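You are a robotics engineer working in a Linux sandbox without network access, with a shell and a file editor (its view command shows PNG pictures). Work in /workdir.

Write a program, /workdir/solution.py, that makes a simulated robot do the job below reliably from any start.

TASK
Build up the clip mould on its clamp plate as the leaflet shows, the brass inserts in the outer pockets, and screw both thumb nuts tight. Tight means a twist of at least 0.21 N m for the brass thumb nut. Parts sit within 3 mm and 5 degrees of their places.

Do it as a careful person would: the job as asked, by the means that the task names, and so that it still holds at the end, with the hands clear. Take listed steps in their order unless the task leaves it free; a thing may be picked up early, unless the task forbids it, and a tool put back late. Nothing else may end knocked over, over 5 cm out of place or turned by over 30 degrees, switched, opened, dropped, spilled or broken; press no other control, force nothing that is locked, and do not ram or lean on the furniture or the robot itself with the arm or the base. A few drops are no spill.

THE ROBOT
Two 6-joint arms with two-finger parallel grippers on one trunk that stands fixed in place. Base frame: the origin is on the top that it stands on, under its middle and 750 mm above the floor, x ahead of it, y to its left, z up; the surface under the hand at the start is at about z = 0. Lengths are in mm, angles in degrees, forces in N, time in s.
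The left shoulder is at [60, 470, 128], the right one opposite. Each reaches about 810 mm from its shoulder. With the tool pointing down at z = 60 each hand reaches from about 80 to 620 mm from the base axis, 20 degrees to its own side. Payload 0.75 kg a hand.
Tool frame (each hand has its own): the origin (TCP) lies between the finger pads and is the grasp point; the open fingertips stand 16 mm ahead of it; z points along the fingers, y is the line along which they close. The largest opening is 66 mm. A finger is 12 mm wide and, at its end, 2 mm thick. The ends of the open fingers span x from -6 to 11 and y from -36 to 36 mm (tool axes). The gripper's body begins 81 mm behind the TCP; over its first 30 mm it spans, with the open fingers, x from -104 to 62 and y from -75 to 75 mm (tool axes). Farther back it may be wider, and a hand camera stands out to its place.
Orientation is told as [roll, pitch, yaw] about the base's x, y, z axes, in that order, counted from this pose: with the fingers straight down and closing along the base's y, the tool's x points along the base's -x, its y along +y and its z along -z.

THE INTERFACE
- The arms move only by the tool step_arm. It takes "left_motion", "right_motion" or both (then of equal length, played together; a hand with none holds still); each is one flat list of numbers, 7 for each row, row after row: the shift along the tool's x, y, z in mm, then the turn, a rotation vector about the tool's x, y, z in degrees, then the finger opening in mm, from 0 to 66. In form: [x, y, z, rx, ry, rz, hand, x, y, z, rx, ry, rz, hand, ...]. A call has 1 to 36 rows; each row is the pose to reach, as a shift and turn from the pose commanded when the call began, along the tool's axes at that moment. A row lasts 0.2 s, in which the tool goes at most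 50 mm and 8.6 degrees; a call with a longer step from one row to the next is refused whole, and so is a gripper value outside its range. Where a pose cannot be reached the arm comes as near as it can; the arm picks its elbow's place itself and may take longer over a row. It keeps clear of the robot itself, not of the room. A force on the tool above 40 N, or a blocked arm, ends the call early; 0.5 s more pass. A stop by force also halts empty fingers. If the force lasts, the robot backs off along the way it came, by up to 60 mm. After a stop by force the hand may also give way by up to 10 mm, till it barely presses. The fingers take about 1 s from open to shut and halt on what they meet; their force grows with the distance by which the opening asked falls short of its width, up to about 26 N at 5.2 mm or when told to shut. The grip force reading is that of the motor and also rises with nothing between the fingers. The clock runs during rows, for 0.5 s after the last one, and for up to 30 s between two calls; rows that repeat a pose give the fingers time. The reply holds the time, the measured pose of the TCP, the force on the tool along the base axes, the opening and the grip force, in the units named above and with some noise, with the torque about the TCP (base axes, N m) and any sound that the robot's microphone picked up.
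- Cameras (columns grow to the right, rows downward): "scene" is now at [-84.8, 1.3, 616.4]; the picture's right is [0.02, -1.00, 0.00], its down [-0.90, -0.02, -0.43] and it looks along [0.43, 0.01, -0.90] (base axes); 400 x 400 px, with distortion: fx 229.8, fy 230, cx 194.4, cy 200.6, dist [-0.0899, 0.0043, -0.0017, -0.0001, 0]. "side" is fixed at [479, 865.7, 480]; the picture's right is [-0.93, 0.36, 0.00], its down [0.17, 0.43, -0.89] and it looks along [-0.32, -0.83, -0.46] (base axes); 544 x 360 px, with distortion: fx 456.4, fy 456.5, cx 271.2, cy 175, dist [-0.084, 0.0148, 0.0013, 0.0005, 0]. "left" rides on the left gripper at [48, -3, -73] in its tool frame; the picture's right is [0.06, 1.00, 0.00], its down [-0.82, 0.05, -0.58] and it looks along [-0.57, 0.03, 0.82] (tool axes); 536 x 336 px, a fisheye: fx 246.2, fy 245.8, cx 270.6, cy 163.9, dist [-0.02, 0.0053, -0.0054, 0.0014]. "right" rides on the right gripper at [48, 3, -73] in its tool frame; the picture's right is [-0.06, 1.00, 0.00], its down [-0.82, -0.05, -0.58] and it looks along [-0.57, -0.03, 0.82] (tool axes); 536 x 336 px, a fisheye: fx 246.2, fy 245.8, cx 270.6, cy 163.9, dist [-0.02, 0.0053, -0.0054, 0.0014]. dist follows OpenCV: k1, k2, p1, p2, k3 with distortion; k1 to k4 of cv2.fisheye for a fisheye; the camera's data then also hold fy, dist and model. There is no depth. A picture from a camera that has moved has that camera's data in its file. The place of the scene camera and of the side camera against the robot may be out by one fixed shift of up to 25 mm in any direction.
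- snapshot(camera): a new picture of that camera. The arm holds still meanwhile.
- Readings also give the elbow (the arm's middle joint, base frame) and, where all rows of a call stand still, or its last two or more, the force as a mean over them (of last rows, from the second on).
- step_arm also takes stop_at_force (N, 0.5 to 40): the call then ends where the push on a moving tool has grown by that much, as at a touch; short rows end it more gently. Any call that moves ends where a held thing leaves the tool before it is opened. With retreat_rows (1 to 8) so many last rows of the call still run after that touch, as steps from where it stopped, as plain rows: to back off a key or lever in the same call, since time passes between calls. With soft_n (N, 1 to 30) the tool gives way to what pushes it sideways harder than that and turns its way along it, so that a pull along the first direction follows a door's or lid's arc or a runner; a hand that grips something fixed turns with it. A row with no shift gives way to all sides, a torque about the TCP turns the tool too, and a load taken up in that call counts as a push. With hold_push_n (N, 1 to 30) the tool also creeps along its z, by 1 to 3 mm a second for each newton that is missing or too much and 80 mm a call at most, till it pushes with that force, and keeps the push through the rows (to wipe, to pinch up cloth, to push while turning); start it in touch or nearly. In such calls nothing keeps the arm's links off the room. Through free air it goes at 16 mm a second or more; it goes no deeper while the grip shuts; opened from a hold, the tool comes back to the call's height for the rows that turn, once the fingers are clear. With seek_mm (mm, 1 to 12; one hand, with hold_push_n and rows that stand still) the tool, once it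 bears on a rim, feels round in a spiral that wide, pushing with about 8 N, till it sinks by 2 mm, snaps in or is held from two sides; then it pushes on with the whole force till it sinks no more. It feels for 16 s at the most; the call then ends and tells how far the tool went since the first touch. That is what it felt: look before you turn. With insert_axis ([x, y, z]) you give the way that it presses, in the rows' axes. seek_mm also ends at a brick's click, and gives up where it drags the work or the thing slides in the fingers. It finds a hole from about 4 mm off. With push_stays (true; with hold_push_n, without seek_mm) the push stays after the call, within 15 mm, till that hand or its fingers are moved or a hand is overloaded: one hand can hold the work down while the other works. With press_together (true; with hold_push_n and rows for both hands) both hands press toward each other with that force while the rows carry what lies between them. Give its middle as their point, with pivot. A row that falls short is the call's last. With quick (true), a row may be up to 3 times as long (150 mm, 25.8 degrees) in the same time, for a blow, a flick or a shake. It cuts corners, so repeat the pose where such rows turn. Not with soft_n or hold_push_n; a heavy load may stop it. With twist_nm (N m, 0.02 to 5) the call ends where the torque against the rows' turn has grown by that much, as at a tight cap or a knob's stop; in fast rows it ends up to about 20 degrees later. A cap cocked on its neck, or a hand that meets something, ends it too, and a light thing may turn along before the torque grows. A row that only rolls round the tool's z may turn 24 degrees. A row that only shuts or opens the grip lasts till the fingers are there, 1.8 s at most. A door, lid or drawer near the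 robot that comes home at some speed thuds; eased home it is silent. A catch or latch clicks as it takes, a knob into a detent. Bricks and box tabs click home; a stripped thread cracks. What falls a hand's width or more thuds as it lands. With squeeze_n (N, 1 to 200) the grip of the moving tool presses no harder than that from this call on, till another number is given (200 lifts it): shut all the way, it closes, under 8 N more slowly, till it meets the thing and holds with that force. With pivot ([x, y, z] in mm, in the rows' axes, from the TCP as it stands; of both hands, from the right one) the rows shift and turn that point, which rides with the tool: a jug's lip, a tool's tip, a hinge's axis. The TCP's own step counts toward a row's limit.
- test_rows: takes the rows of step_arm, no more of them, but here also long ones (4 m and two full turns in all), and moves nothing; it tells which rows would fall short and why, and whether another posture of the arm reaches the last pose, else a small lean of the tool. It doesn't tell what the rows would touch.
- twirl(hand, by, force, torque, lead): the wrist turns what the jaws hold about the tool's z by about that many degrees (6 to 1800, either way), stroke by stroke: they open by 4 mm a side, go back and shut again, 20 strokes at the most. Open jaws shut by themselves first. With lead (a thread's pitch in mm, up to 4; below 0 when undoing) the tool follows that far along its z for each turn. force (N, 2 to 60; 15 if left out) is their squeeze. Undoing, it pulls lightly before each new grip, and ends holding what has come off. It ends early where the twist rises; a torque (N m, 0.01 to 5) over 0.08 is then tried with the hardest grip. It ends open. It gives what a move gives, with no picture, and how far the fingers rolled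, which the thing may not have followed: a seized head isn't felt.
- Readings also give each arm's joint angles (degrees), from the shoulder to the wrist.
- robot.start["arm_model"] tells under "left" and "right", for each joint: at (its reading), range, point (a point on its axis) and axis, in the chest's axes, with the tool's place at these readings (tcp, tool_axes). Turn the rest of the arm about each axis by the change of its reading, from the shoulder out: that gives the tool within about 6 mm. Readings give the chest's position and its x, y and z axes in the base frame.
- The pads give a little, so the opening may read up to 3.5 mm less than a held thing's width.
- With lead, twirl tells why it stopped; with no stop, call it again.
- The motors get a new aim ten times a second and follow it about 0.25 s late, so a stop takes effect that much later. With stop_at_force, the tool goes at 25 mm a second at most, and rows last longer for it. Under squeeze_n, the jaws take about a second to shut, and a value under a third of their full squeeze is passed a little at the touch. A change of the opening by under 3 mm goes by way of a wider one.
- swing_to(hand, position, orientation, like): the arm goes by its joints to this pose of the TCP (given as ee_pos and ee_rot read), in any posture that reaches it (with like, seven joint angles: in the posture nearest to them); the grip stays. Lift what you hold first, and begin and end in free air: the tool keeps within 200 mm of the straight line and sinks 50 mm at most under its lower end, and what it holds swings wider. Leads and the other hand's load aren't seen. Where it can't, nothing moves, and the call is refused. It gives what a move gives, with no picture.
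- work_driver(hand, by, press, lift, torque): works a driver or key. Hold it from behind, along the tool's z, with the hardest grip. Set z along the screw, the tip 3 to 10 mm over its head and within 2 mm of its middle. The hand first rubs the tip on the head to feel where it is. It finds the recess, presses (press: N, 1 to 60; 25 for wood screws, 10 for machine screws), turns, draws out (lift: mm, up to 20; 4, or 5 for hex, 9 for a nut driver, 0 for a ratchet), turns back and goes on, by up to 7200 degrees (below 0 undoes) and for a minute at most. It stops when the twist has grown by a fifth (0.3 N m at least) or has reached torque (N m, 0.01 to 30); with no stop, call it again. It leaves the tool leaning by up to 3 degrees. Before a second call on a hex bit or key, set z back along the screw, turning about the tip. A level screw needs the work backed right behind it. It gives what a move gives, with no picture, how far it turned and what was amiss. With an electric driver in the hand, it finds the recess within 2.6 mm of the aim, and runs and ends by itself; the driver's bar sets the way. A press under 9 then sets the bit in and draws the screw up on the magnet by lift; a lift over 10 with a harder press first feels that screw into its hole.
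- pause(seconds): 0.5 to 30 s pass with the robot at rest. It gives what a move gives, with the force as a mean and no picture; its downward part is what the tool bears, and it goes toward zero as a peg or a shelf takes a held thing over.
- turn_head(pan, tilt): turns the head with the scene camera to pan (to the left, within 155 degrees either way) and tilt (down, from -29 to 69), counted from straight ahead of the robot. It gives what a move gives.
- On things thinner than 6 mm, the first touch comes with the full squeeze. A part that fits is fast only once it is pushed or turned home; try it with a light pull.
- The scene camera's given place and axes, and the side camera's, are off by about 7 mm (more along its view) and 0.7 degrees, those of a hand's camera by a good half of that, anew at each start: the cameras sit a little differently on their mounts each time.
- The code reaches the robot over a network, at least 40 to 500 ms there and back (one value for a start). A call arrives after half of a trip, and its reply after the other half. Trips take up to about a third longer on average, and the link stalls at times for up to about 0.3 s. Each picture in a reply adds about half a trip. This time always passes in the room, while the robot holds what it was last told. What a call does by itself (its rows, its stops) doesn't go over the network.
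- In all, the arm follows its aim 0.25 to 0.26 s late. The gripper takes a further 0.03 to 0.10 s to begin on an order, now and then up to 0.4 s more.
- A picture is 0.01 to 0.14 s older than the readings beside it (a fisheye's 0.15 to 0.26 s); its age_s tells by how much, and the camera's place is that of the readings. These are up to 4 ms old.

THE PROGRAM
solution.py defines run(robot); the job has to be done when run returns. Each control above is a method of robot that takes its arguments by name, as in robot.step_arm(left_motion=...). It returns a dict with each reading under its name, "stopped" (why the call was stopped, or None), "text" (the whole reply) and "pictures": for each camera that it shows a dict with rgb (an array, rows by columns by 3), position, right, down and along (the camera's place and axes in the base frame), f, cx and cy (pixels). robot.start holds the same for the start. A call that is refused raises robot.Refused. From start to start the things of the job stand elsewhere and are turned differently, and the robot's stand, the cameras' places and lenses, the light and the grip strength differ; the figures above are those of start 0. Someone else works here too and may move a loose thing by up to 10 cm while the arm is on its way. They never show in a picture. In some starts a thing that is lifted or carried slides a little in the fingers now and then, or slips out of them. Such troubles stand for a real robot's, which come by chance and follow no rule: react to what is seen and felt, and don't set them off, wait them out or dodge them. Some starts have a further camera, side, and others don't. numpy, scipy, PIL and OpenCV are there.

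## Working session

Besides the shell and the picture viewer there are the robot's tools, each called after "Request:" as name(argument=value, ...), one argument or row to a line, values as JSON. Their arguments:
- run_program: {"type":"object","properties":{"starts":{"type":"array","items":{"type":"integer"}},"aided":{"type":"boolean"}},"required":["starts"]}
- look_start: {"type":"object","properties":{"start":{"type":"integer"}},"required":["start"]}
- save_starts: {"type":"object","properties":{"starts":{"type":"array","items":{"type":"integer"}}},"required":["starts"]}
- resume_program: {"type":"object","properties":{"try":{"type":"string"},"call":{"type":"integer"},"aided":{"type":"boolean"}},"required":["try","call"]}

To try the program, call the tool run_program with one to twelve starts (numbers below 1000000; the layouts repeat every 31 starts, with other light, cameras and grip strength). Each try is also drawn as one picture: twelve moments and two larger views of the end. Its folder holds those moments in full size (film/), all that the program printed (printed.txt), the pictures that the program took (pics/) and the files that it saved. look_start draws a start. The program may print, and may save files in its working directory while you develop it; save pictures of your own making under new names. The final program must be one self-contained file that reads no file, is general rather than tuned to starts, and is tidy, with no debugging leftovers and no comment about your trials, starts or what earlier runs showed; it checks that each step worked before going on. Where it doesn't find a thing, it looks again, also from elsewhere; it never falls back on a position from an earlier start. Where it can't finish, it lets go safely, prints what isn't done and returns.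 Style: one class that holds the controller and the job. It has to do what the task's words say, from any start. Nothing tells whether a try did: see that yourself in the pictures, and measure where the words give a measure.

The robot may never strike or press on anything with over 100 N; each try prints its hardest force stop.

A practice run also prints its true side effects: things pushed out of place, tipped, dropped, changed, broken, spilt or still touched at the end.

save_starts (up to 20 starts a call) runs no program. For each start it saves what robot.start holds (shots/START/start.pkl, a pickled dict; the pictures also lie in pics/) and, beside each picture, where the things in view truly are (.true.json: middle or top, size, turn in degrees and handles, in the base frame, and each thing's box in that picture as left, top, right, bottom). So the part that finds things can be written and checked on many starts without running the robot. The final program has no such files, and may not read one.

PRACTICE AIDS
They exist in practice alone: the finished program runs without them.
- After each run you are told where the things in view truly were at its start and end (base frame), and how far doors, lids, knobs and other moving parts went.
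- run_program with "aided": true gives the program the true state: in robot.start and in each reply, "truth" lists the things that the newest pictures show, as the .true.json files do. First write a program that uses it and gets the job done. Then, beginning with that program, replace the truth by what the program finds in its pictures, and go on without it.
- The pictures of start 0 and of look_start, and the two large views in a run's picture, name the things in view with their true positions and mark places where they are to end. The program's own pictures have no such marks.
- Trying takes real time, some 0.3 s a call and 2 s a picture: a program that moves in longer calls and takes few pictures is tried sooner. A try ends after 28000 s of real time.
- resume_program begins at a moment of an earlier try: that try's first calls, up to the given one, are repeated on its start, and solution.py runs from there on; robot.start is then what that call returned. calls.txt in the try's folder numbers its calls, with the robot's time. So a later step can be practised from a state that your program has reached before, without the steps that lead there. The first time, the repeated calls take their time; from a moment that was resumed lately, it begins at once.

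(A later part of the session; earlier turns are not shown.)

```bash
cd /workdir; cat src/c_fit.py src/d_hand.py
```

```text
# ---------------------------------------------------------------- wire models
# A model is a list of items. An edge point is a row of: place (3), direction along the edge (3),
# direction across it to the side that is expected darker (3), whether that is known, and weight.

def line(a, b, dark=None, weight=1.0, step=2.5):
    a, b = np.asarray(a, float), np.asarray(b, float)
    length = np.linalg.norm(b - a)
    count = max(2, int(length / step))
    rows = np.zeros((count, 11))
    rows[:, :3] = a + (b - a) * np.linspace(1.2 / length, 1 - 1.2 / length, count)[:, None]
    rows[:, 3:6] = (b - a) / length
    rows[:, 6:10] = 0 if dark is None else (*dark, 1)
    rows[:, 10] = weight
    return [Record(edge=rows)]


def circle(x, y, z, radius, dark=0, weight=1.0):
    """dark: +1 where the outside is darker, -1 where the inside is, 0 where unknown."""
    a = np.linspace(0, 2 * np.pi, int(np.clip(radius * 4, 12, 56)), endpoint=False)
    out = np.c_[np.cos(a), np.sin(a), 0 * a]
    return [Record(edge=np.c_[out * radius + (x, y, z), -out[:, 1], out[:, 0], 0 * a, out * dark,
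                              np.full_like(a, abs(dark)), np.full_like(a, weight)])]


def frame(x, y, z, length, width, dark=0, weight=1.0, step=2.5):
    corners = np.array([(1, 1), (-1, 1), (-1, -1), (1, -1), (1, 1)]) * (length / 2, width / 2) + (x, y)
    outs = [(0, 1, 0), (-1, 0, 0), (0, -1, 0), (1, 0, 0)]
    return [item for a, b, out in zip(corners, corners[1:], outs)
            for item in line((*a, z), (*b, z), np.multiply(out, dark) if dark else None, weight, step)]


def block(length, width, low, high, dark=0, foot=0.5, step=2.5):
    """A box on the z axis; foot weighs its lower edges against those of its top."""
    items = [Record(box=np.array([(-length / 2, -width / 2, low), (length / 2, width / 2, high)]))]
    items += frame(0, 0, high, length, width, dark, 1.0, step)
    if foot:
        items += frame(0, 0, low, length, width, 0, foot, step)
        for x in (-length / 2, length / 2):
            for y in (-width / 2, width / 2):
                items += line((x, y, low), (x, y, high), None, foot, step)
    return items


def post(x, y, radius, low, high, dark=0, top=1.0, side=0.5, foot=0.0):
    """An upright cylinder, with the weights of its top rim, its flanks and its lower rim."""
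    items = [Record(post=(x, y, radius, low, high), weight=side)]
    if top:
        items += circle(x, y, high, radius, dark, top)
    if foot:
        items += circle(x, y, low, radius, 0, foot)
    return items


def model(items):
    """Packs items for fitting."""
    edges = [item.edge for item in items if hasattr(item, "edge")]
    posts = [(*item.post, item.weight) for item in items if hasattr(item, "post")]
    return Record(edges=np.vstack(edges), group=np.repeat(np.arange(len(edges)), [len(e) for e in edges]),
                  boxes=[item.box for item in items if hasattr(item, "box")], posts=posts)


def hidden(shape, points, eye, grow=-0.2):
    """Which points (in the shape's frame) the shape hides from the eye."""
    ray = eye - points
    ray[np.abs(ray) < 1e-9] = 1e-9
    out = np.zeros(len(points), bool)
    for low, high in shape.boxes:
        a, b = (low - grow - points) / ray, (high + grow - points) / ray
        out |= np.maximum(np.minimum(a, b).max(1), 0) < np.minimum(np.maximum(a, b).min(1), 1)
    square = (ray[:, :2] ** 2).sum(1)
    for x, y, radius, low, high, _ in shape.posts:
        off = points[:, :2] - (x, y)
        mid = -(off * ray[:, :2]).sum(1) / square
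        half = np.sqrt(np.maximum(mid ** 2 - ((off ** 2).sum(1) - (radius + grow) ** 2) / square, 0))
        a, b = (low - grow - points[:, 2]) / ray[:, 2], (high + grow - points[:, 2]) / ray[:, 2]
        out |= (np.maximum(np.maximum(mid - half, np.minimum(a, b)), 0)
                < np.minimum(np.minimum(mid + half, np.maximum(a, b)), 1))
    return out


def outline(view, shape, T, others=()):
    """The edge points of a shape at T (camera frame) that can be seen; others are (shape, pose) in the way."""
    eye = inverse(T)[:3, 3]
    rows, groups = [shape.edges], [shape.group]
    for x, y, radius, low, high, weight in shape.posts:
        off = eye[:2] - (x, y)
        if weight and np.hypot(*off) > 1.5 * radius and high - low > 3:
            for side in (-1, 1):
                a = np.arctan2(off[1], off[0]) + side * np.arccos(radius / np.hypot(*off))
                foot = (x + radius * np.cos(a), y + radius * np.sin(a))
                rows.append(line((*foot, low), (*foot, high), None, weight)[0].edge)
                groups.append(np.full(len(rows[-1]), 1000 + len(rows)))
    rows, groups = np.vstack(rows), np.concatenate(groups)
    points = moved(T, rows[:, :3])
    pixels = project(view, points)
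    keep = in_sight(view, pixels) & (points[:, 2] > 5)
    keep[keep] = ~hidden(shape, rows[keep, :3], eye)
    for other, place in others:
        back = inverse(place)
        keep[keep] = ~hidden(other, moved(back, points[keep]), back[:3, 3], 1.0)
    rows, groups, points, pixels = rows[keep], groups[keep], points[keep], pixels[keep]
    along = project(view, points + 0.1 * rows[:, 3:6] @ T[:3, :3].T) - pixels
    size = np.linalg.norm(along, axis=1) * 10 * np.linalg.norm(points, axis=1) / view.f[0]
    along = unit(along)
    normal = np.c_[-along[:, 1], along[:, 0]]
    across = project(view, points + 0.1 * rows[:, 6:9] @ T[:3, :3].T) - pixels
    normal[(across * normal).sum(1) < 0] *= -1
    weight = rows[:, 10] * np.clip(size * 1.5, 0, 1)
    if 0 < len(rows) < 1500:
        gap = pixels[:, None] - pixels[None]
        crowded = ((np.abs((gap * normal[:, None]).sum(2)) < 2.2) & (np.abs((gap * along[:, None]).sum(2)) < 3)
                   & (groups[:, None] != groups[None]) & (rows[:, 10][None] >= rows[:, 10][:, None])).any(1)
        weight[crowded] *= 0.3
    return Record(points=rows[:, :3], pixels=pixels, normal=normal, signed=rows[:, 9] > 0, weight=weight)


def edge_strength(view, seen, offsets):
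    """How much of a fitting edge lies at each offset along the normal of each edge point."""
    along = np.c_[-seen.normal[:, 1], seen.normal[:, 0]]
    pad = np.r_[offsets[0] + np.arange(-4, 0) / 2, offsets, offsets[-1] + np.arange(1, 5) / 2]
    grid = seen.pixels[:, None] + pad[None, :, None] * seen.normal[:, None]
    profile = sum(lookup(view.chan, grid + s * along[:, None]) for s in (-1, 0, 1)) / 3
    taps = np.arange(-4, 5) / 2
    taps = taps * np.exp(-taps ** 2 / 1.1)
    taps /= (taps * np.arange(-4, 5) / 2).sum()
    slope = sum(t * profile[:, i:i + len(offsets)] for i, t in enumerate(taps))
    light = np.where(seen.signed[:, None], np.minimum(slope[..., 0], 0), slope[..., 0])
    strength = np.sqrt(light ** 2 + 0.6 * (slope[..., 1:] ** 2).sum(2))
    return strength * in_sight(view, grid[:, 4:-4], 1)


def edge_candidates(view, seen, reach):
    """Offsets and merits of the four best edges near each edge point."""
    offsets = np.arange(-reach, reach + 0.1, 0.5)
    s = edge_strength(view, seen, offsets)
    left, mid, right = s[:, :-2], s[:, 1:-1], s[:, 2:]
    peak = (mid > left) & (mid >= right) & (mid > 2.5) & (left > 0) & (right > 0)
    where = offsets[1:-1] + 0.25 * (left - right) / np.minimum(left - 2 * mid + right, -1e-6)
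    merit = peak * np.minimum(mid / 8, 1) * (mid / (s.max(1, keepdims=True) + 1e-6)) ** 0.5
    best = np.argsort(-merit, axis=1)[:, :4]
    return np.take_along_axis(where, best, 1), np.take_along_axis(merit, best, 1)


def pixel_jacobian(view, seen, T):
    """How each edge point moves along its normal with the six numbers of a small move of the shape."""
    base = project(view, moved(T, seen.points))
    columns = []
    for step in np.eye(6) * 0.01:
        shifted = project(view, moved(T @ pose(step[:3], step[3:]), seen.points))
        columns.append(((shifted - base) * seen.normal).sum(1) / 0.01)
    return np.array(columns).T


def fit(view, shape, start, prior, doubt, others=(), reaches=(5, 3, 2)):
    """Fits a shape's pose in the camera's frame to the edges in a view.

    doubt is the covariance of the prior pose. The result has the pose, its covariance, the share
    of the visible outline that was found, and how far it strays from the prior.
    """
    stiffness = np.linalg.inv(doubt)
    T, result = start, Record(T=prior, cov=doubt, share=0.0, count=0.0, rms=1.0, stray=0.0)
    for reach in reaches:
        seen = outline(view, shape, T, others)
        if len(seen.points) < 8:
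            return result
        where, merit = edge_candidates(view, seen, reach)
        J, off, step = pixel_jacobian(view, seen, T), twist(inverse(prior) @ T), np.zeros(6)
        for scale in np.geomspace(max(0.6 * reach, 1.0), max(0.2 * reach, 0.7), 6):
            miss = where - (J @ step)[:, None]
            vote = merit / (1 + (miss / scale) ** 2) ** 2
            pick = vote.argmax(1)[:, None]
            miss, vote = np.take_along_axis(miss, pick, 1)[:, 0], np.take_along_axis(vote, pick, 1)[:, 0]
            w = 0.5 * vote * seen.weight / scale ** 2
            H = J.T @ (J * w[:, None]) + stiffness
            step = step + np.linalg.solve(H, J.T @ (w * miss) - stiffness @ (off + step))
        T = T @ pose(step[:3], step[3:])
        good = seen.weight * (np.abs(miss) < 1.0) * (vote > 0.08)
        result = Record(T=T, cov=np.linalg.inv(H), share=good.sum() / seen.weight.sum(), count=good.sum(),
                        rms=np.sqrt((good * miss ** 2).sum() / max(good.sum(), 1e-6)),
                        stray=np.sqrt((off + step) @ stiffness @ (off + step)))
    return result


def search(view, shape, start, span, turns, others=(), keep=3):
    """The poses near start, within span (x, y, z of the shape) and at these turns, that suit the edges best."""
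    if not hasattr(view, "slopes"):
        smooth = cv2.GaussianBlur(view.chan, (0, 0), 1.3) * np.float32([1, 0.8, 0.8])
        view.slopes = [cv2.Sobel(smooth, cv2.CV_32F, *d, scale=1 / 8) for d in ((1, 0), (0, 1))]
    found = []
    for turn in turns:
        T = start @ pose(turn=turn)
        seen = outline(view, shape, T, others)
        if len(seen.points) < 8:
            continue
        some = slice(None, None, 1 + len(seen.points) // 160)
        points, pixels = moved(T, seen.points[some]), seen.pixels[some]
        normal, weight = seen.normal[some].astype(np.float32), seen.weight[some]
        shift = np.array([project(view, points + axis) - pixels for axis in start[:3, :3].T])
        pace = 1.7 / np.maximum(np.sqrt((shift ** 2).sum(2).mean(1)), 0.05)
        axes = [np.linspace(-s, s, 2 * min(int(s / p + 0.5), 22) + 1) if s > p / 2 else [0.0]
                for s, p in zip(span, pace)]
        grid = np.stack(np.meshgrid(*axes), -1).reshape(-1, 3)
        at = pixels + np.einsum("ga,anp->gnp", grid, shift)
        slope = sum(lookup(s, at) * normal[:, i, None] for i, s in enumerate(view.slopes))
        light = np.where(seen.signed[some], np.minimum(slope[..., 0], 0), slope[..., 0])
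        strength = np.sqrt(light ** 2 + (slope[..., 1:] ** 2).sum(2))
        merit = np.where(in_sight(view, at, 1), strength / (strength + 4), 0.25)
        score = merit @ weight / weight.sum()
        for _ in range(keep):
            best = score.argmax()
            if score[best] > 0:
                found.append((score[best], start @ pose(grid[best], turn)))
            score[np.abs((grid - grid[best]) / pace).max(1) < 2.5] = 0
    return [T for _, T in sorted(found, key=lambda item: -item[0])[:keep]]


def locate(view, shape, prior, doubt, others=()):
    """Searches as far about the prior pose as its covariance asks for, and gives the best fit."""
    doubt = np.diag(np.square(doubt)) if np.ndim(doubt) == 1 else doubt
    spread = np.sqrt(np.diag(doubt))
    tips = [(-1.2 * s, 0, 1.2 * s) if s > 1.8 else (0,) for s in spread[3:5]]
    yaws = np.arange(-int(spread[5] / 2), int(spread[5] / 2) + 1) * 4.0
    turns = [(a, b, yaw) for a in tips[0] for b in tips[1] for yaw in yaws]
    starts = search(view, shape, prior, 2.5 * spread[:3] + 1, turns, others, 2 + len(turns) // 5)
    fits = [fit(view, shape, T, prior, doubt, others) for T in [prior] + starts]
    return max(fits, key=lambda result: result.share - 0.2 * result.rms - 0.003 * result.stray ** 2)

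# ---------------------------------------------------------------- the fingers, in the tool's frame

PAD_X, TIP_Z = 3.6, 15.5     # middle of a finger tip, and how far it stands ahead of the TCP
FINGER_HULLS = (
    [(9, -0.3, 15.5), (-1.5, -0.3, 15.5), (10.5, 2, 12.5), (19, 22, -32), (21, 5, -44), (-27, 6.5, -53), (-27, 24, -53)],
    [(28.5, 5, -47), (28.5, 25, -47), (24, 25, -38), (24, 5, -38), (22, 32, -75), (22, 4, -75), (-27, 6.5, -53),
     (-27, 7, -70)])


def finger_model(opening):
    items = []
    for side in (-1, 1):
        def point(x, y, z):
            return x, side * (y + opening / 2), z
        items += line(point(8.2, 0, 15.05), point(-1.1, -0.06, 14.95), (0, side, -1), step=1.2)
        items += line(point(-1.42, 0.09, 12.3), point(-23.53, 6.34, -45.85), (-1, side, 0))
        items += line(point(10.02, 1.14, 12.35), point(15.41, 13.91, -15.6), (-1, -side, 0), step=1.5)
    return model(items)


def mask_fingers(view, mount, opening):
    """Takes the fingers out of a view; mount is the camera's pose in the tool's frame."""
    cover = np.zeros_like(view.clear)
    share = np.linspace(0, 1, 5)[:, None, None, None]
    for side in (-1, 1):
        for hull in FINGER_HULLS:
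            corners = (np.array(hull) + (0, opening / 2, 0)) * (1, side, 1)
            points = (corners[:, None] * share + corners[None] * (1 - share)).reshape(-1, 3)
            pixels = project(view, moved(inverse(mount), points))
            cv2.fillConvexPoly(cover, cv2.convexHull(np.round(pixels).astype(np.int32)), 1)
    view.clear[cv2.dilate(cover, np.ones((3, 3), np.uint8)) > 0] = 0
    balance(view)
```

```bash
cd /workdir; cat src/e_kin.py src/f_parts.py
```

```text
# ---------------------------------------------------------------- arm kinematics

JOINTS = [0, 1, 3, 4, 5, 6]


def arm_chain(description, chest):
    home = np.eye(4)
    home[:3, :3] = Rotation.from_matrix(np.array(description["tool_axes"]).T).as_matrix()
    home[:3, 3] = np.add(description["tcp"], chest)
    pick = {key: np.array(description[key], float)[JOINTS] for key in ("at", "range", "point", "axis")}
    return Record(at=pick["at"], limits=pick["range"], points=pick["point"] + chest, axes=unit(pick["axis"]), home=home)


def forward(chain, q):
    """The tool's pose at joint angles q, and how it moves (base axes, mm and degrees) per degree of each."""
    T, axes, points = np.eye(4), [], []
    for point, axis, angle in zip(chain.points, chain.axes, q - chain.at):
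        axes.append(T[:3, :3] @ axis)
        points.append(moved(T, point))
        turn = pose(turn=axis * angle)
        turn[:3, 3] = point - turn[:3, :3] @ point
        T = T @ turn
    T = T @ chain.home
    return T, np.c_[np.radians(np.cross(axes, T[:3, 3] - np.array(points))), axes].T


def solve(kinematics, goal, q):
    """Joint angles near q that put the tool at goal, and how far they fall short."""
    q, scale = np.array(q, float), np.array([1, 1, 1, 4, 4, 4])
    for _ in range(40):
        T, J = kinematics(q)
        miss = np.r_[goal[:3, 3] - T[:3, 3], twist(goal @ inverse(T))[3:]] * scale
        if np.abs(miss).max() < 0.005:
            break
        J = J * scale[:, None]
        step = np.linalg.solve(J.T @ J + 0.01 * np.eye(6), J.T @ miss)
        q += step * min(1, 20 / np.abs(step).max())
    return q, np.linalg.norm(miss)



# What is unknown about an arm, with its spread: the joints' zeros, their sag, the arm's foot, the
# camera's mount, and a rest that changes from place to place.
ZEROS, SAG, FOOT, MOUNT, REST = slice(0, 6), slice(6, 9), slice(9, 15), slice(15, 21), slice(21, 27)
ARM_SPREAD = np.array([2, 1, 1, 2.5, 2.5, 2.5] + [0.6, 0.6, 0.6] + [1, 1, 1.5, 0.2, 0.2, 0.01]
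                      + [0.6, 0.6, 0.8, 0.3, 0.3, 0.3] + [0.6, 0.6, 0.8, 0.2, 0.2, 0.15])
MOULD, PART = slice(54, 57), slice(57, 60)       # x, y and yaw of the mould and of the part that is looked at


def true_tool(chain, errors, q):
    """Like forward, for an arm with these errors."""
    lean, stretch = np.sin(np.radians([q[1], q[1] + q[2]])) - (0.4, 0.9)
    a, b, c = errors[SAG]
    T, J = forward(chain, q + errors[ZEROS] + (0, a * lean + b * stretch, c * stretch, 0, 0, 0))
    foot = pose(chain.points[0])
    T = foot @ pose(*errors[FOOT].reshape(2, 3)) @ inverse(foot) @ T
    return pose(T[:3, 3]) @ pose(*errors[REST].reshape(2, 3)) @ pose(-T[:3, 3]) @ T, J


# ---------------------------------------------------------------- the kit
# Each part has its origin in the middle of its underside, with x along the mould's length.

PLATE_TOP, PILLAR_TOP, STUD_TOP, STUD_X = 16.0, 87.5, 112.3, 66.0
BOTH = (-1, 1)


def clamp_plate_items():
    items = block(214.5, 91, 1.6, PLATE_TOP, foot=0.3, step=4)
    for a in BOTH:
        items += post(a * STUD_X, 0, 5.8, PLATE_TOP, PILLAR_TOP, top=0, foot=0.3)
        items += post(a * STUD_X, 0, 4.67, PILLAR_TOP, STUD_TOP)
        items += post(a * 29, a * 19, 3.85, PLATE_TOP, 32, top=0.5, side=0.3, foot=0.3)
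        for b in BOTH:
            items += post(a * 96, b * 34, 5.15, PLATE_TOP, 18.7, -1, side=0, foot=0.5)
            items += post(a * STUD_X, b * 19, 3.05, PLATE_TOP, 22, top=0.3, side=0.3, foot=0.3)
    return items


def spacer_items():
    return (block(26, 56, 0, 34, foot=0.7) + circle(0, 0, 34, 6.3, -1)
            + circle(0, 19, 34, 3.3, -1) + circle(0, -19, 34, 3.3, -1))


def ejector_items():
    items = block(100, 56, 0, 9.5)
    for a in BOTH:
        items += circle(a * 29, a * 19, 9.5, 4.3, -1) + post(0, a * 20, 3, 9.5, 51.5, foot=0.3)
        items += post(a * 17, 0, 2, 9.5, 58, foot=0.3) + post(a * 41, 0, 2, 9.5, 58, foot=0.3)
    return items


def core_items():
    items = block(160, 56, 0, 18, 1, foot=0.3, step=3)
    for a in BOTH:
        items += circle(a * STUD_X, 0, 18, 6.15, -1) + circle(0, a * 20, 18, 3.6, -1)
        items += frame(a * 17, 0, 18, 21, 35) + frame(a * 41, 0, 18, 21, 35)
    return items


def cover_items():
    return block(160, 56, 0, 22, 1, foot=0.3, step=3) + [
        item for x in (-STUD_X, 0, STUD_X) for item in circle(x, 0, 22, 6.15, -1)]


def insert_items():
    return block(20, 34, 0, 16, foot=0.7, step=1.5) + circle(0, 0, 16, 2.9, -1, 0.5)


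def tube_items(radius, bore, low, high):
    return post(0, 0, radius, low, high, side=1, foot=0.5) + circle(0, 0, high, bore, -1)


def bush_items():
    return (post(0, 0, 12, 10.5, 23, top=0, side=1, foot=0.7) + circle(0, 0, 24.5, 10.9)
            + circle(0, 0, 24.5, 2.3, -1) + post(0, 0, 5.8, 0, 10.5, top=0, side=1, foot=0.7))


def kind(name, items, size, tips, catches, seats, round_=False, rest=0.0):
    """tips: height of the finger tips on the part; catches: heights at which it can catch on its way down."""
    return Record(name=name, items=items, shape=model(items), size=np.array(size, float), tips=tips, catches=catches,
                  seats=[np.array(seat, float) for seat in seats], round=round_, rest=rest)


SPACER = kind("spacer", spacer_items(), (26, 56, 34), 18, (STUD_TOP, PILLAR_TOP, 22),
              [(a * STUD_X, 0, 16) for a in BOTH])
EJECTOR = kind("ejector plate", ejector_items(), (100, 56, 58), 3, (32,), [(0, 0, 16)])
SPRING = kind("spring", tube_items(7, 3.8, 0, 23), (14, 14, 23), 12, (67.5,), [(0, a * 20, 25.5) for a in BOTH], True)
CORE = kind("core plate", core_items(), (160, 56, 18), 4, (STUD_TOP, PILLAR_TOP, 74, 67.5), [(0, 0, 50)])
BRASS_INSERT = kind("brass insert", insert_items(), (20, 34, 16), 10, (74, 68), [(a * 41, 0, 60) for a in BOTH])
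BLACK_INSERT = kind("black insert", insert_items(), (20, 34, 16), 10, (74, 68), [(a * 17, 0, 60) for a in BOTH])
COVER = kind("cover plate", cover_items(), (160, 56, 22), 7, (STUD_TOP, PILLAR_TOP, 76), [(0, 0, 68)])
BUSH = kind("sprue bush", bush_items(), (24, 24, 24.5), 14, (90,), [(0, 0, 79.5)], True)
RING = kind("locating ring", tube_items(24, 12.2, 0, 10), (48, 48, 10), 2.5, (104,), [(0, 0, 90)], True)
WASHER = kind("washer", tube_items(13, 5.4, 0, 5), (26, 26, 5), 0.5, (STUD_TOP,),
              [(a * STUD_X, 0, 90) for a in BOTH], True, 13)
NUT = kind("thumb nut", tube_items(15, 5, 5.5, 17), (30, 30, 17), 7, (STUD_TOP,),
           [(a * STUD_X, 0, 95) for a in BOTH], True)
KINDS = [SPACER, EJECTOR, SPRING, CORE, BRASS_INSERT, BLACK_INSERT, COVER, BUSH, RING, WASHER, NUT]


def shifted(items, offset):
    out = []
    for item in items:
        if hasattr(item, "edge"):
            out.append(Record(edge=item.edge + np.r_[offset, np.zeros(8)]))
        elif hasattr(item, "box"):
            out.append(Record(box=item.box + offset))
        else:
            out.append(Record(post=np.add(item.post, (*offset[:2], 0, offset[2], offset[2])), weight=item.weight))
    return out
```

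```bash
cd /workdir; cat src/z_job.py; cat dbg.py exp.py
```

```text
# ---------------------------------------------------------------- the controller and the job

class Trouble(Exception):
    """A step did not work."""


TRAVEL_Z = 170.0
PLAY = np.array([0.16, 1.05, 0.40, 0.14, 0.24, 0.22])       # half the dead band of each joint, to begin with


class MouldBuilder:
    def __init__(self, robot):
        self.robot = robot
        start = robot.start
        self.state = np.zeros(60)
        self.doubt = np.diag(np.r_[ARM_SPREAD, ARM_SPREAD, np.ones(6)] ** 2)
        self.arms = [Record(name=name, side=side, chain=arm_chain(start["arm_model"][name], start["chest position"]),
                            errors=slice(first, first + 27), jaws=66.0, held=None, looked_from=np.eye(4),
                            centre=np.zeros(6), play=PLAY.copy(), way=np.zeros(6),
                            play_doubt=np.tile(np.diag([0.5, 0.1]) ** 2, (6, 1, 1)))
                     for name, side, first in (("left", 1, 0), ("right", -1, 27))]
        self.read(start)
        for arm in self.arms:
            arm.aim = solve(lambda q: forward(arm.chain, q), pose(arm.T_read[:3, 3] + (0, 0, 3)) @ DOWN, arm.q)[0]
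            view = make_view(start["pictures"][arm.name])
            found = locate(view, finger_model(arm.opening), inverse(view.T) @ arm.T_read, (4, 4, 4, 0.25, 0.25, 0.25))
            arm.mount = inverse(found.T)
        self.built = clamp_plate_items()

    # ------------------------------------------------------------ where things are

    def read(self, reply):
        self.reply = reply
        for arm in self.arms:
            G = pose(reply[arm.name + "_ee_pos"])
            G[:3, :3] = Rotation.from_euler("xyz", reply[arm.name + "_ee_rot"], degrees=True).as_matrix()
            arm.T_read = G = G @ DOWN
            arm.opening = reply[arm.name + "_opening"]
            q = np.array(reply[arm.name + "_joint angles"], float)[JOINTS]
            T, J = forward(arm.chain, q)
            weight = 1 / np.array([0.1, 0.1, 0.1, 0.06, 0.06, 0.06])
            miss, J = np.r_[G[:3, 3] - T[:3, 3], twist(G @ inverse(T))[3:]] * weight, J * weight[:, None]
            arm.q = q + np.linalg.solve(J.T @ J + np.eye(6) / 0.04 ** 2, J.T @ miss)

    def kinematics(self, arm):
        return lambda q: true_tool(arm.chain, self.state[arm.errors], q)

    def tool(self, arm):
        return self.kinematics(arm)(arm.q)[0]

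    def mount(self, arm, state=None):
        return arm.mount @ pose(*(self.state if state is None else state)[arm.errors][MOUNT].reshape(2, 3))

    def camera(self, arm, state=None):
        state = self.state if state is None else state
        return true_tool(arm.chain, state[arm.errors], arm.q)[0] @ self.mount(arm, state)

    def place(self, slot, z=0.0, state=None):
        x, y, yaw = (self.state if state is None else state)[slot]
        return upright(x, y, z, yaw)

    def assume(self, slot, place, spread):
        """Starts the estimate of the mould or of a part anew."""
        self.state[slot] = place[0, 3], place[1, 3], yaw_of(place)
        self.doubt[slot, :] = self.doubt[:, slot] = 0
        self.doubt[slot, slot] = np.diag(np.square(spread))

    def look(self, arm):
        view = make_view(self.robot.snapshot(camera=arm.name)["pictures"][arm.name])
        way = twist(inverse(arm.looked_from) @ arm.T_read)
        keep = np.exp(-(np.linalg.norm(way[:3]) + np.linalg.norm(way[3:]) + 5) / 150)
        rest = np.arange(60)[arm.errors][REST]
        self.state[rest] *= keep
        self.doubt[rest, :] *= keep
        self.doubt[:, rest] *= keep
        self.doubt[rest, rest] += (1 - keep ** 2) * ARM_SPREAD[REST] ** 2
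        arm.looked_from = arm.T_read
        view.T = self.camera(arm)
        mask_fingers(view, arm.mount, arm.opening)
        return view

    def sight(self, arm, view, shape, slot, z=0.0, least=0.55):
        """Finds the mould or a standing part in a view, and learns from it about that and about the arm."""
        prior = inverse(self.camera(arm)) @ self.place(slot, z)
        H = np.zeros((6, 60))
        for i in np.r_[arm.errors, slot]:
            state = self.state + 0.01 * (np.arange(60) == i)
            H[:, i] = twist(inverse(self.camera(arm, state) @ prior) @ self.place(slot, z, state)) / 0.01
        S = H @ self.doubt @ H.T + np.diag([0.15, 0.15, 0.3, 0.15, 0.15, 0.05]) ** 2
        found = locate(view, shape, prior, S, [(arm.held.kind.shape, arm.held.T)] if arm.held else [])
        if found.share < least or found.count < 15:
            return False
        step = twist(inverse(prior) @ found.T)
        gain = self.doubt @ H.T @ np.linalg.inv(S)
        change = gain @ step
        self.state += change
        self.doubt -= gain @ (S - found.cov) @ gain.T
        self.doubt += np.diag(0.03 * change) ** 2
        view.T = self.camera(arm)
        return True

    def sight_held(self, arm, view):
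        """Finds the held part, whose pose is kept in the camera's frame."""
        held = arm.held
        found = locate(view, held.kind.shape, held.T, (1, 0.7, 1, 1, 1.5, 0.01 if held.kind.round else 1))
        held.T = found.T
        return found.share > 0.5

    # ------------------------------------------------------------ moving

    def send(self, arm, aims, **options):
        """Commands a run of joint aims, in as many rows and calls as the limits ask for."""
        rows, last = [], arm.aim
        for aim in aims:
            step = twist(inverse(forward(arm.chain, last)[0]) @ forward(arm.chain, aim)[0])
            count = int(max(np.linalg.norm(step[:3]) / 46, np.linalg.norm(step[3:]) / 8.2)) + 1
            rows += [last + (aim - last) * i / count for i in range(1, count + 1)]
            last = aim
        while rows:
            back = inverse(forward(arm.chain, arm.aim)[0])
            motion = []
            while rows and len(motion) < 36 and (not motion or np.linalg.norm(motion[-1][3:6]) < 165):
                arm.aim = rows.pop(0)
                motion.append([*twist(back @ forward(arm.chain, arm.aim)[0]), arm.jaws])
            self.read(self.robot.step_arm(**{arm.name + "_motion": np.ravel(motion).tolist()}, **options))

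    def lead(self, arm, path):
        """The aims for a joint path: each joint is led by its dead band on the side to which it goes."""
        last, aims = arm.q.copy(), []
        for q in path:
            going = np.abs(q - last) > 0.04
            arm.way = np.where(going, np.sign(q - last), arm.way)
            last = np.where(going, q, last)
            aims.append(q + arm.centre + arm.way * arm.play)
        return aims

    def follow(self, arm, path, hold=2, free=True, **options):
        before, aims = arm.q.copy(), self.lead(arm, path)
        self.send(arm, aims + aims[-1:] * hold, **options)
        if free:
            self.learn_play(arm, before)

    def learn_play(self, arm, before):
        """Updates the middle and the width of each joint's dead band from where it came to rest."""
        travel = np.abs(arm.q - before)
        for j in range(6):
            P = arm.play_doubt[j] + np.diag([0.003 + 0.004 * travel.max(), 0.0003 * travel.max() * PLAY[j] ** 2])
            if travel[j] > 0.12:
                h = np.array([1, arm.way[j]])
                gain = P @ h / (h @ P @ h + 0.02)
                miss = arm.aim[j] - arm.q[j] - arm.centre[j] - arm.way[j] * arm.play[j]
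                arm.centre[j] += gain[0] * miss
                arm.play[j] = np.clip(arm.play[j] + gain[1] * miss, 0.4 * PLAY[j], 2 * PLAY[j])
                P = P - np.outer(gain, h @ P)
            arm.play_doubt[j] = P

    def joints_for(self, arm, goal, margin=4):
        """The joint angles that reach goal with the elbow up, or None."""
        offset = goal[:2, 3] - arm.chain.points[0, :2]
        guess = arm.chain.at.copy()
        home = arm.chain.home[:2, 3] - arm.chain.points[0, :2]
        swing = wrap(np.degrees(np.arctan2(offset[1], offset[0]) - np.arctan2(home[1], home[0])))
        guess[0] += swing * arm.chain.axes[0, 2]
        guess[5] = wrap(guess[5] + (yaw_of(goal) - yaw_of(arm.chain.home) - swing) * np.sign(arm.chain.axes[5, 2]))
        q, short = solve(self.kinematics(arm), goal, guess)
        q[5] = wrap(q[5])
        inside = (q > arm.chain.limits[:, 0] + margin) & (q < arm.chain.limits[:, 1] - margin)
        return q if short < 0.1 and inside.all() else None

    def straight(self, arm, goal, pace=25.0):
        """The joint path of a straight move."""
        here = self.tool(arm)
        step = twist(inverse(here) @ goal)
        count = int(max(np.linalg.norm(step[:3]) / pace, np.linalg.norm(step[3:]) / 8)) + 1
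        path, q = [], arm.q
        for share in np.arange(1, count + 1) / count:
            q = solve(self.kinematics(arm), here @ pose(step[:3] * share, step[3:] * share), q)[0]
            path.append(q)
        return path

    def move(self, arm, goal, pace=25.0, **options):
        self.follow(arm, self.straight(arm, goal, pace), **options)

    def travel(self, arm, goal, level=TRAVEL_Z):
        """Rises, swings over at a safe height and comes down on goal."""
        kinematics, here = self.kinematics(arm), self.tool(arm)
        path = self.straight(arm, pose((0, 0, level - here[2, 3])) @ here, 30) if here[2, 3] < level - 10 else []
        first, drop = path[-1] if path else arm.q, max(level - goal[2, 3], 0)
        last = self.joints_for(arm, pose((0, 0, drop)) @ goal)
        if last is None:
            raise Trouble("a place is out of reach")
        count = int(max(np.abs(last - first) / (4.5, 5, 5, 7, 7, 7))) + 1
        for share in np.arange(1, count + 1) / count:
            q = first + (last - first) * share
            T = kinematics(q)[0]
            path.append(solve(kinematics, pose((0, 0, max(level - T[2, 3], 0))) @ T, q)[0])
        count = int(drop / 30 + 0.99)
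        for i in range(count - 1, -1, -1):
            path.append(solve(kinematics, pose((0, 0, drop * i / count)) @ goal, path[-1])[0])
        self.follow(arm, path, hold=3)

    def settle(self, arm, goal, point, within, tries=5):
        """Nudges single joints until a point of the tool is at its goal: across, in height and in turn."""
        scale = 1 / np.array([within[0], within[0], within[1], within[2], within[2], within[2]])
        for _ in range(tries):
            T, J = self.kinematics(arm)(arm.q)
            miss = np.r_[moved(goal, point) - moved(T, point), twist(goal @ inverse(T))[3:]] * scale
            if max(np.hypot(*miss[:2]), abs(miss[2]), np.hypot(*miss[3:5]), abs(miss[5])) < 1:
                break
            J[:3] += np.radians(np.cross(J[3:].T, T[:3, :3] @ point)).T
            J = J * scale[:, None]
            jitter = (J ** 2).sum(0) * np.array([0.05, 0.17, 0.14, 0.14, 0.14, 0.14]) ** 2
            best, step = np.inf, None
            for choice in range(1, 64):
                use = (choice >> np.arange(6)) % 2 > 0
                part = np.linalg.lstsq(J[:, use], miss, rcond=None)[0]
                cost = ((J[:, use] @ part - miss) ** 2).sum() + jitter[use].sum()
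                if cost < best:
                    best, step = cost, np.zeros(6)
                    step[use] = part
            self.nudge(arm, step)

    def nudge(self, arm, step):
        """Turns some joints a little, and leaves the aims of the others as they are."""
        before, way = arm.q.copy(), np.sign(step)
        aim = arm.q + step + arm.centre + way * arm.play
        further = way * np.maximum(way * aim, way * arm.aim + np.minimum(np.abs(step), 0.12))
        aim = np.where(way == arm.way, further, aim)
        arm.way = np.where(way != 0, way, arm.way)
        self.send(arm, [np.where(way != 0, aim, arm.aim)])
        self.learn_play(arm, before)

    def set_jaws(self, arm, opening, **options):
        arm.jaws = float(np.clip(opening, 0, 66))
        self.send(arm, [arm.aim] * 2, **options)

    def relax(self, arm):
        """Takes the push out of all joints."""
        self.send(arm, [arm.q + arm.centre] * 2)

    # ------------------------------------------------------------ handling

    def pick(self, arm, part, place, yaw):
        grip = upright(0, 0, part.tips + TIP_Z, yaw) @ DOWN @ pose((-PAD_X, 0, 0))
        width = part.size[1] if abs(wrap(yaw, 180)) < 45 else part.size[0]
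        arm.jaws = min(width + 18, 66.0)
        self.assume(PART, place, (8, 8, 0.01 if part.round else 3))
        self.travel(arm, place @ pose((0, 0, 125 - part.tips - TIP_Z)) @ grip)
        self.sight(arm, self.look(arm), part.shape, PART, part.rest)
        above = part.size[2] - part.tips + 8
        self.move(arm, self.place(PART, part.rest + above) @ grip, hold=3)
        self.sight(arm, self.look(arm), part.shape, PART, part.rest)
        place = self.place(PART, part.rest)
        self.settle(arm, pose((0, 0, above)) @ place @ grip, (0, 0, TIP_Z), (2, 5, 1.5))
        self.move(arm, pose((0, 0, 0.5)) @ place @ grip, 10)
        self.settle(arm, place @ grip, (0, 0, TIP_Z), (1.3, 1.2, 1.2))
        self.set_jaws(arm, 0)
        if abs(arm.opening + 1.5 - width) > 4:
            raise Trouble("the grip is empty")
        arm.held = Record(kind=part, T=inverse(self.camera(arm)) @ place)
        self.move(arm, pose((0, 0, 30)) @ place @ grip, 10, hold=3)
        self.sight_held(arm, self.look(arm))

    def carrying(self, arm, place):
        """The tool's pose that puts the held part at place."""
        return place @ inverse(self.mount(arm) @ arm.held.T)

    def offset(self, arm, seat):
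        """Where the held part is, as seen from its seat."""
        return twist(inverse(seat) @ self.camera(arm) @ arm.held.T)

    def stir(self, arm, size, turn):
        """Rubs the held part about by the waist and the wrist alone, so that the push on it stays as it is."""
        J = np.linalg.norm(self.kinematics(arm)(arm.q)[1][:2], axis=0)
        share = np.arange(1, 29) / 28
        swell = np.minimum(0.35 + share, 1)
        angle = 2 * np.pi * 4 * share
        aims = np.tile(arm.aim, (30, 1))
        middle = arm.aim - arm.way * arm.play
        aims[:, [0, 3, 4, 5]] = middle[[0, 3, 4, 5]]
        aims[:28, 0] += np.sin(angle) * (arm.play[0] + swell * 2 * size / J[0])
        aims[:28, 4] += np.cos(angle * 1.25) * (arm.play[4] + swell * size / J[4])
        aims[:28, 5] += np.sin(angle * 0.75) * (arm.play[5] + swell * turn)
        arm.way[[0, 3, 4, 5]] = 0
        self.send(arm, aims)

    def lower(self, arm, seat):
        """Lowers the held part on to its seat, and feels it in wherever it catches."""
        part = arm.held.kind
        stops = [z - seat[2, 3] for z in part.catches]
        for z in stops:
            if self.offset(arm, seat)[2] > z + 8:
                self.move(arm, self.carrying(arm, seat @ pose((0, 0, z + 2))), 8)
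            self.move(arm, self.carrying(arm, seat @ pose((0, 0, z - 4))), 3, free=False)
            say('at', z, self.offset(arm, seat))
            for size in (1.5, 2.5, 3.5):
                if self.offset(arm, seat)[2] < z - 2:
                    break
                self.stir(arm, size, 0 if part.round else 0.4 * size)
                say('  stirred', size, self.offset(arm, seat))
            else:
                if self.offset(arm, seat)[2] > z - 2:
                    return False
        self.move(arm, self.carrying(arm, seat @ pose((0, 0, -4))), 6, free=False)
        say('down', self.offset(arm, seat))
        return self.offset(arm, seat)[2] < 2

    def fit_part(self, arm, seat_at, yaw):
        part = arm.held.kind
        def seat():
            return self.place(MOULD) @ upright(*seat_at, yaw)
        def observe():
            view = self.look(arm)
            self.sight_held(arm, view)
            self.sight(arm, view, model(self.built), MOULD)
            say('seen', self.offset(arm, seat()))
        top = part.catches[0] - seat_at[2]
        if part.size[0] > 120:
            self.travel(arm, self.carrying(arm, pose((-115, 0, top + 12)) @ seat()))
            observe()
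            self.move(arm, self.carrying(arm, seat() @ pose((0, 0, top + 10))))
        else:
            self.travel(arm, self.carrying(arm, seat() @ pose((0, 0, max(top + 12, 70 - seat_at[2])))))
            observe()
        self.move(arm, self.carrying(arm, seat() @ pose((0, 0, top + 4))), 8, hold=3)
        observe()
        self.settle(arm, self.carrying(arm, seat() @ pose((0, 0, top + 4))),
                    (self.mount(arm) @ arm.held.T)[:3, 3], (0.6, 2, 0.6))
        say('settled', self.offset(arm, seat()))
        done = self.lower(arm, seat())
        observe()
        return done

    def release(self, arm):
        self.relax(arm)
        self.set_jaws(arm, arm.opening + 12)
        arm.held = None
        self.move(arm, pose((0, 0, 150 - self.tool(arm)[2, 3])) @ self.tool(arm), 15, hold=3)


# ======== development aids ========
import pickle, time
np.set_printoptions(precision=2, suppress=True, linewidth=200)
LOGF = open('dbg.txt', 'w'); FITS = []; CALLS = []
def say(*a): print(f'[{len(CALLS)}]', *a, file=LOGF, flush=True)
class Spy:
    def __init__(s, r): s.r = r; s.start = r.start; s.Refused = r.Refused
    def __getattr__(s, n):
        def f(**kw):
            rep = getattr(s.r, n)(**kw); CALLS.append((n, kw, {k: v for k, v in rep.items() if k != 'pictures'}))
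            if rep.get('stopped'): say('STOPPED', n, rep['stopped'])
            for k in rep:
                if 'reach' in k or 'sound' in k or 'hear' in k: say('NOTE', k, rep[k])
            return rep
        return f
_locate = locate
def locate(view, shape, start, doubt, others=()):
    r = _locate(view, shape, start, doubt, others)
    o = outline(view, shape, r.T, others)
    FITS.append((len(CALLS), o.pixels.astype(np.float32), o.weight.astype(np.float32), r.T.copy(), r.share))
    say('  fit', len(shape.edges), 'moved', twist(inverse(start) @ r.T), f'share {r.share:.2f} n {r.count:.0f} rms {r.rms:.2f} stray {r.stray:.1f} sd', np.sqrt(np.diag(r.cov)))
    return r
def dump(): pickle.dump((CALLS, FITS), open('log.pkl', 'wb'))
def truth(rep, name): return [t for t in rep['truth'] if name in t['name']]
def checkpoint(b, name, **extra):
    pickle.dump((len(CALLS), {k: v for k, v in b.__dict__.items() if k != 'robot'}, extra), open(f'cp_{name}.pkl', 'wb')); say('CHECKPOINT', name)
def restore(robot, path):
    n, d, extra = pickle.load(open(path, 'rb')); b = MouldBuilder.__new__(MouldBuilder); b.__dict__.update(d); b.robot = Spy(robot)
    for a in b.arms:
        if a.held: a.held.kind = [k for k in KINDS if k.name == a.held.kind.name][0]
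    return b, extra
def calibrate(b):
    L,R=b.arms
    b.assume(MOULD,upright(266,0,0,90),(8,8,2))
    for a,o in ((R,L),(L,R)):
        b.travel(o,pose((250,o.side*420,260))@DOWN)
        for x,y,z,yaw in ((230,0,240,0),(266,60*a.side,170,-90*a.side),(310,30*a.side,140,180-20*a.side)):
            b.travel(a,upright(x,y,z,yaw)@DOWN);v=b.look(a);say(b.sight(a,v,model(b.built),MOULD),b.state[a.errors][:15],b.state[MOULD])
    b.travel(L,pose((250,420,260))@DOWN)
def grip_yaw(b,arm,place,options):
    c=[(abs(q[5]),y) for y in options for q in [b.joints_for(arm,place@upright(0,0,60,y)@DOWN)] if q is not None]
    return min(c)[1]
def do(b,arm,part,xyyaw,k,yaws=(0,180),syaws=(0,180)):
    o=b.arms[arm is b.arms[0]]
    if abs(b.tool(o)[1,3])<300: b.travel(o,pose((250,o.side*420,260))@DOWN)
    place=upright(xyyaw[0],xyyaw[1],part.rest,xyyaw[2]);y=grip_yaw(b,arm,place,yaws)
    say('=====',part.name,k);b.pick(arm,part,place,y);say('open',arm.opening,'held',twist(b.mount(arm)@arm.held.T@upright(0,0,part.tips+TIP_Z,y)@DOWN))
    sy=grip_yaw(b,arm,b.place(MOULD)@pose(part.seats[k])@upright(0,0,0,y),syaws)
    ok=b.fit_part(arm,part.seats[k],sy);say('RESULT',part.name,ok)
    if not ok: raise Trouble('stuck')
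    b.release(arm);b.built=b.built+shifted(part.items,part.seats[k])
    v=b.look(arm);b.sight(arm,v,model(b.built),MOULD)
    checkpoint(b,f'{part.name.split()[0]}{k}')
def steps(b):
    L,R=b.arms
    return [(L,SPACER,(246,312,83),1),(L,SPACER,(117,246,73),0),(L,EJECTOR,(129,45,103),0),(L,SPRING,(374,81,0),0),(L,SPRING,(192,393,0),1),
    (L,CORE,(368,326,-86),0),(R,BRASS_INSERT,(181,-133,-84),0),(R,BRASS_INSERT,(290,-225,-70),1),(R,BLACK_INSERT,(308,-179,-106),0),(R,BLACK_INSERT,(266,-273,-105),1),
    (R,COVER,(402,-75,-166),0),(R,BUSH,(108,-202,0),0),(R,RING,(450,-414,0),0),(R,WASHER,(442,-217,-4),0,(90,-90),(0,180)),(R,WASHER,(436,-320,-4),1,(90,-90),(0,180))]
def run(robot):
    b=MouldBuilder(Spy(robot))
    try:
        calibrate(b);checkpoint(b,'cal')
        for s in steps(b):
            if s[1] is SPRING: s=s+((0,),(90,-90))
            do(b,*s)
    except Trouble as t: print('trouble',t)
    finally: dump()
```

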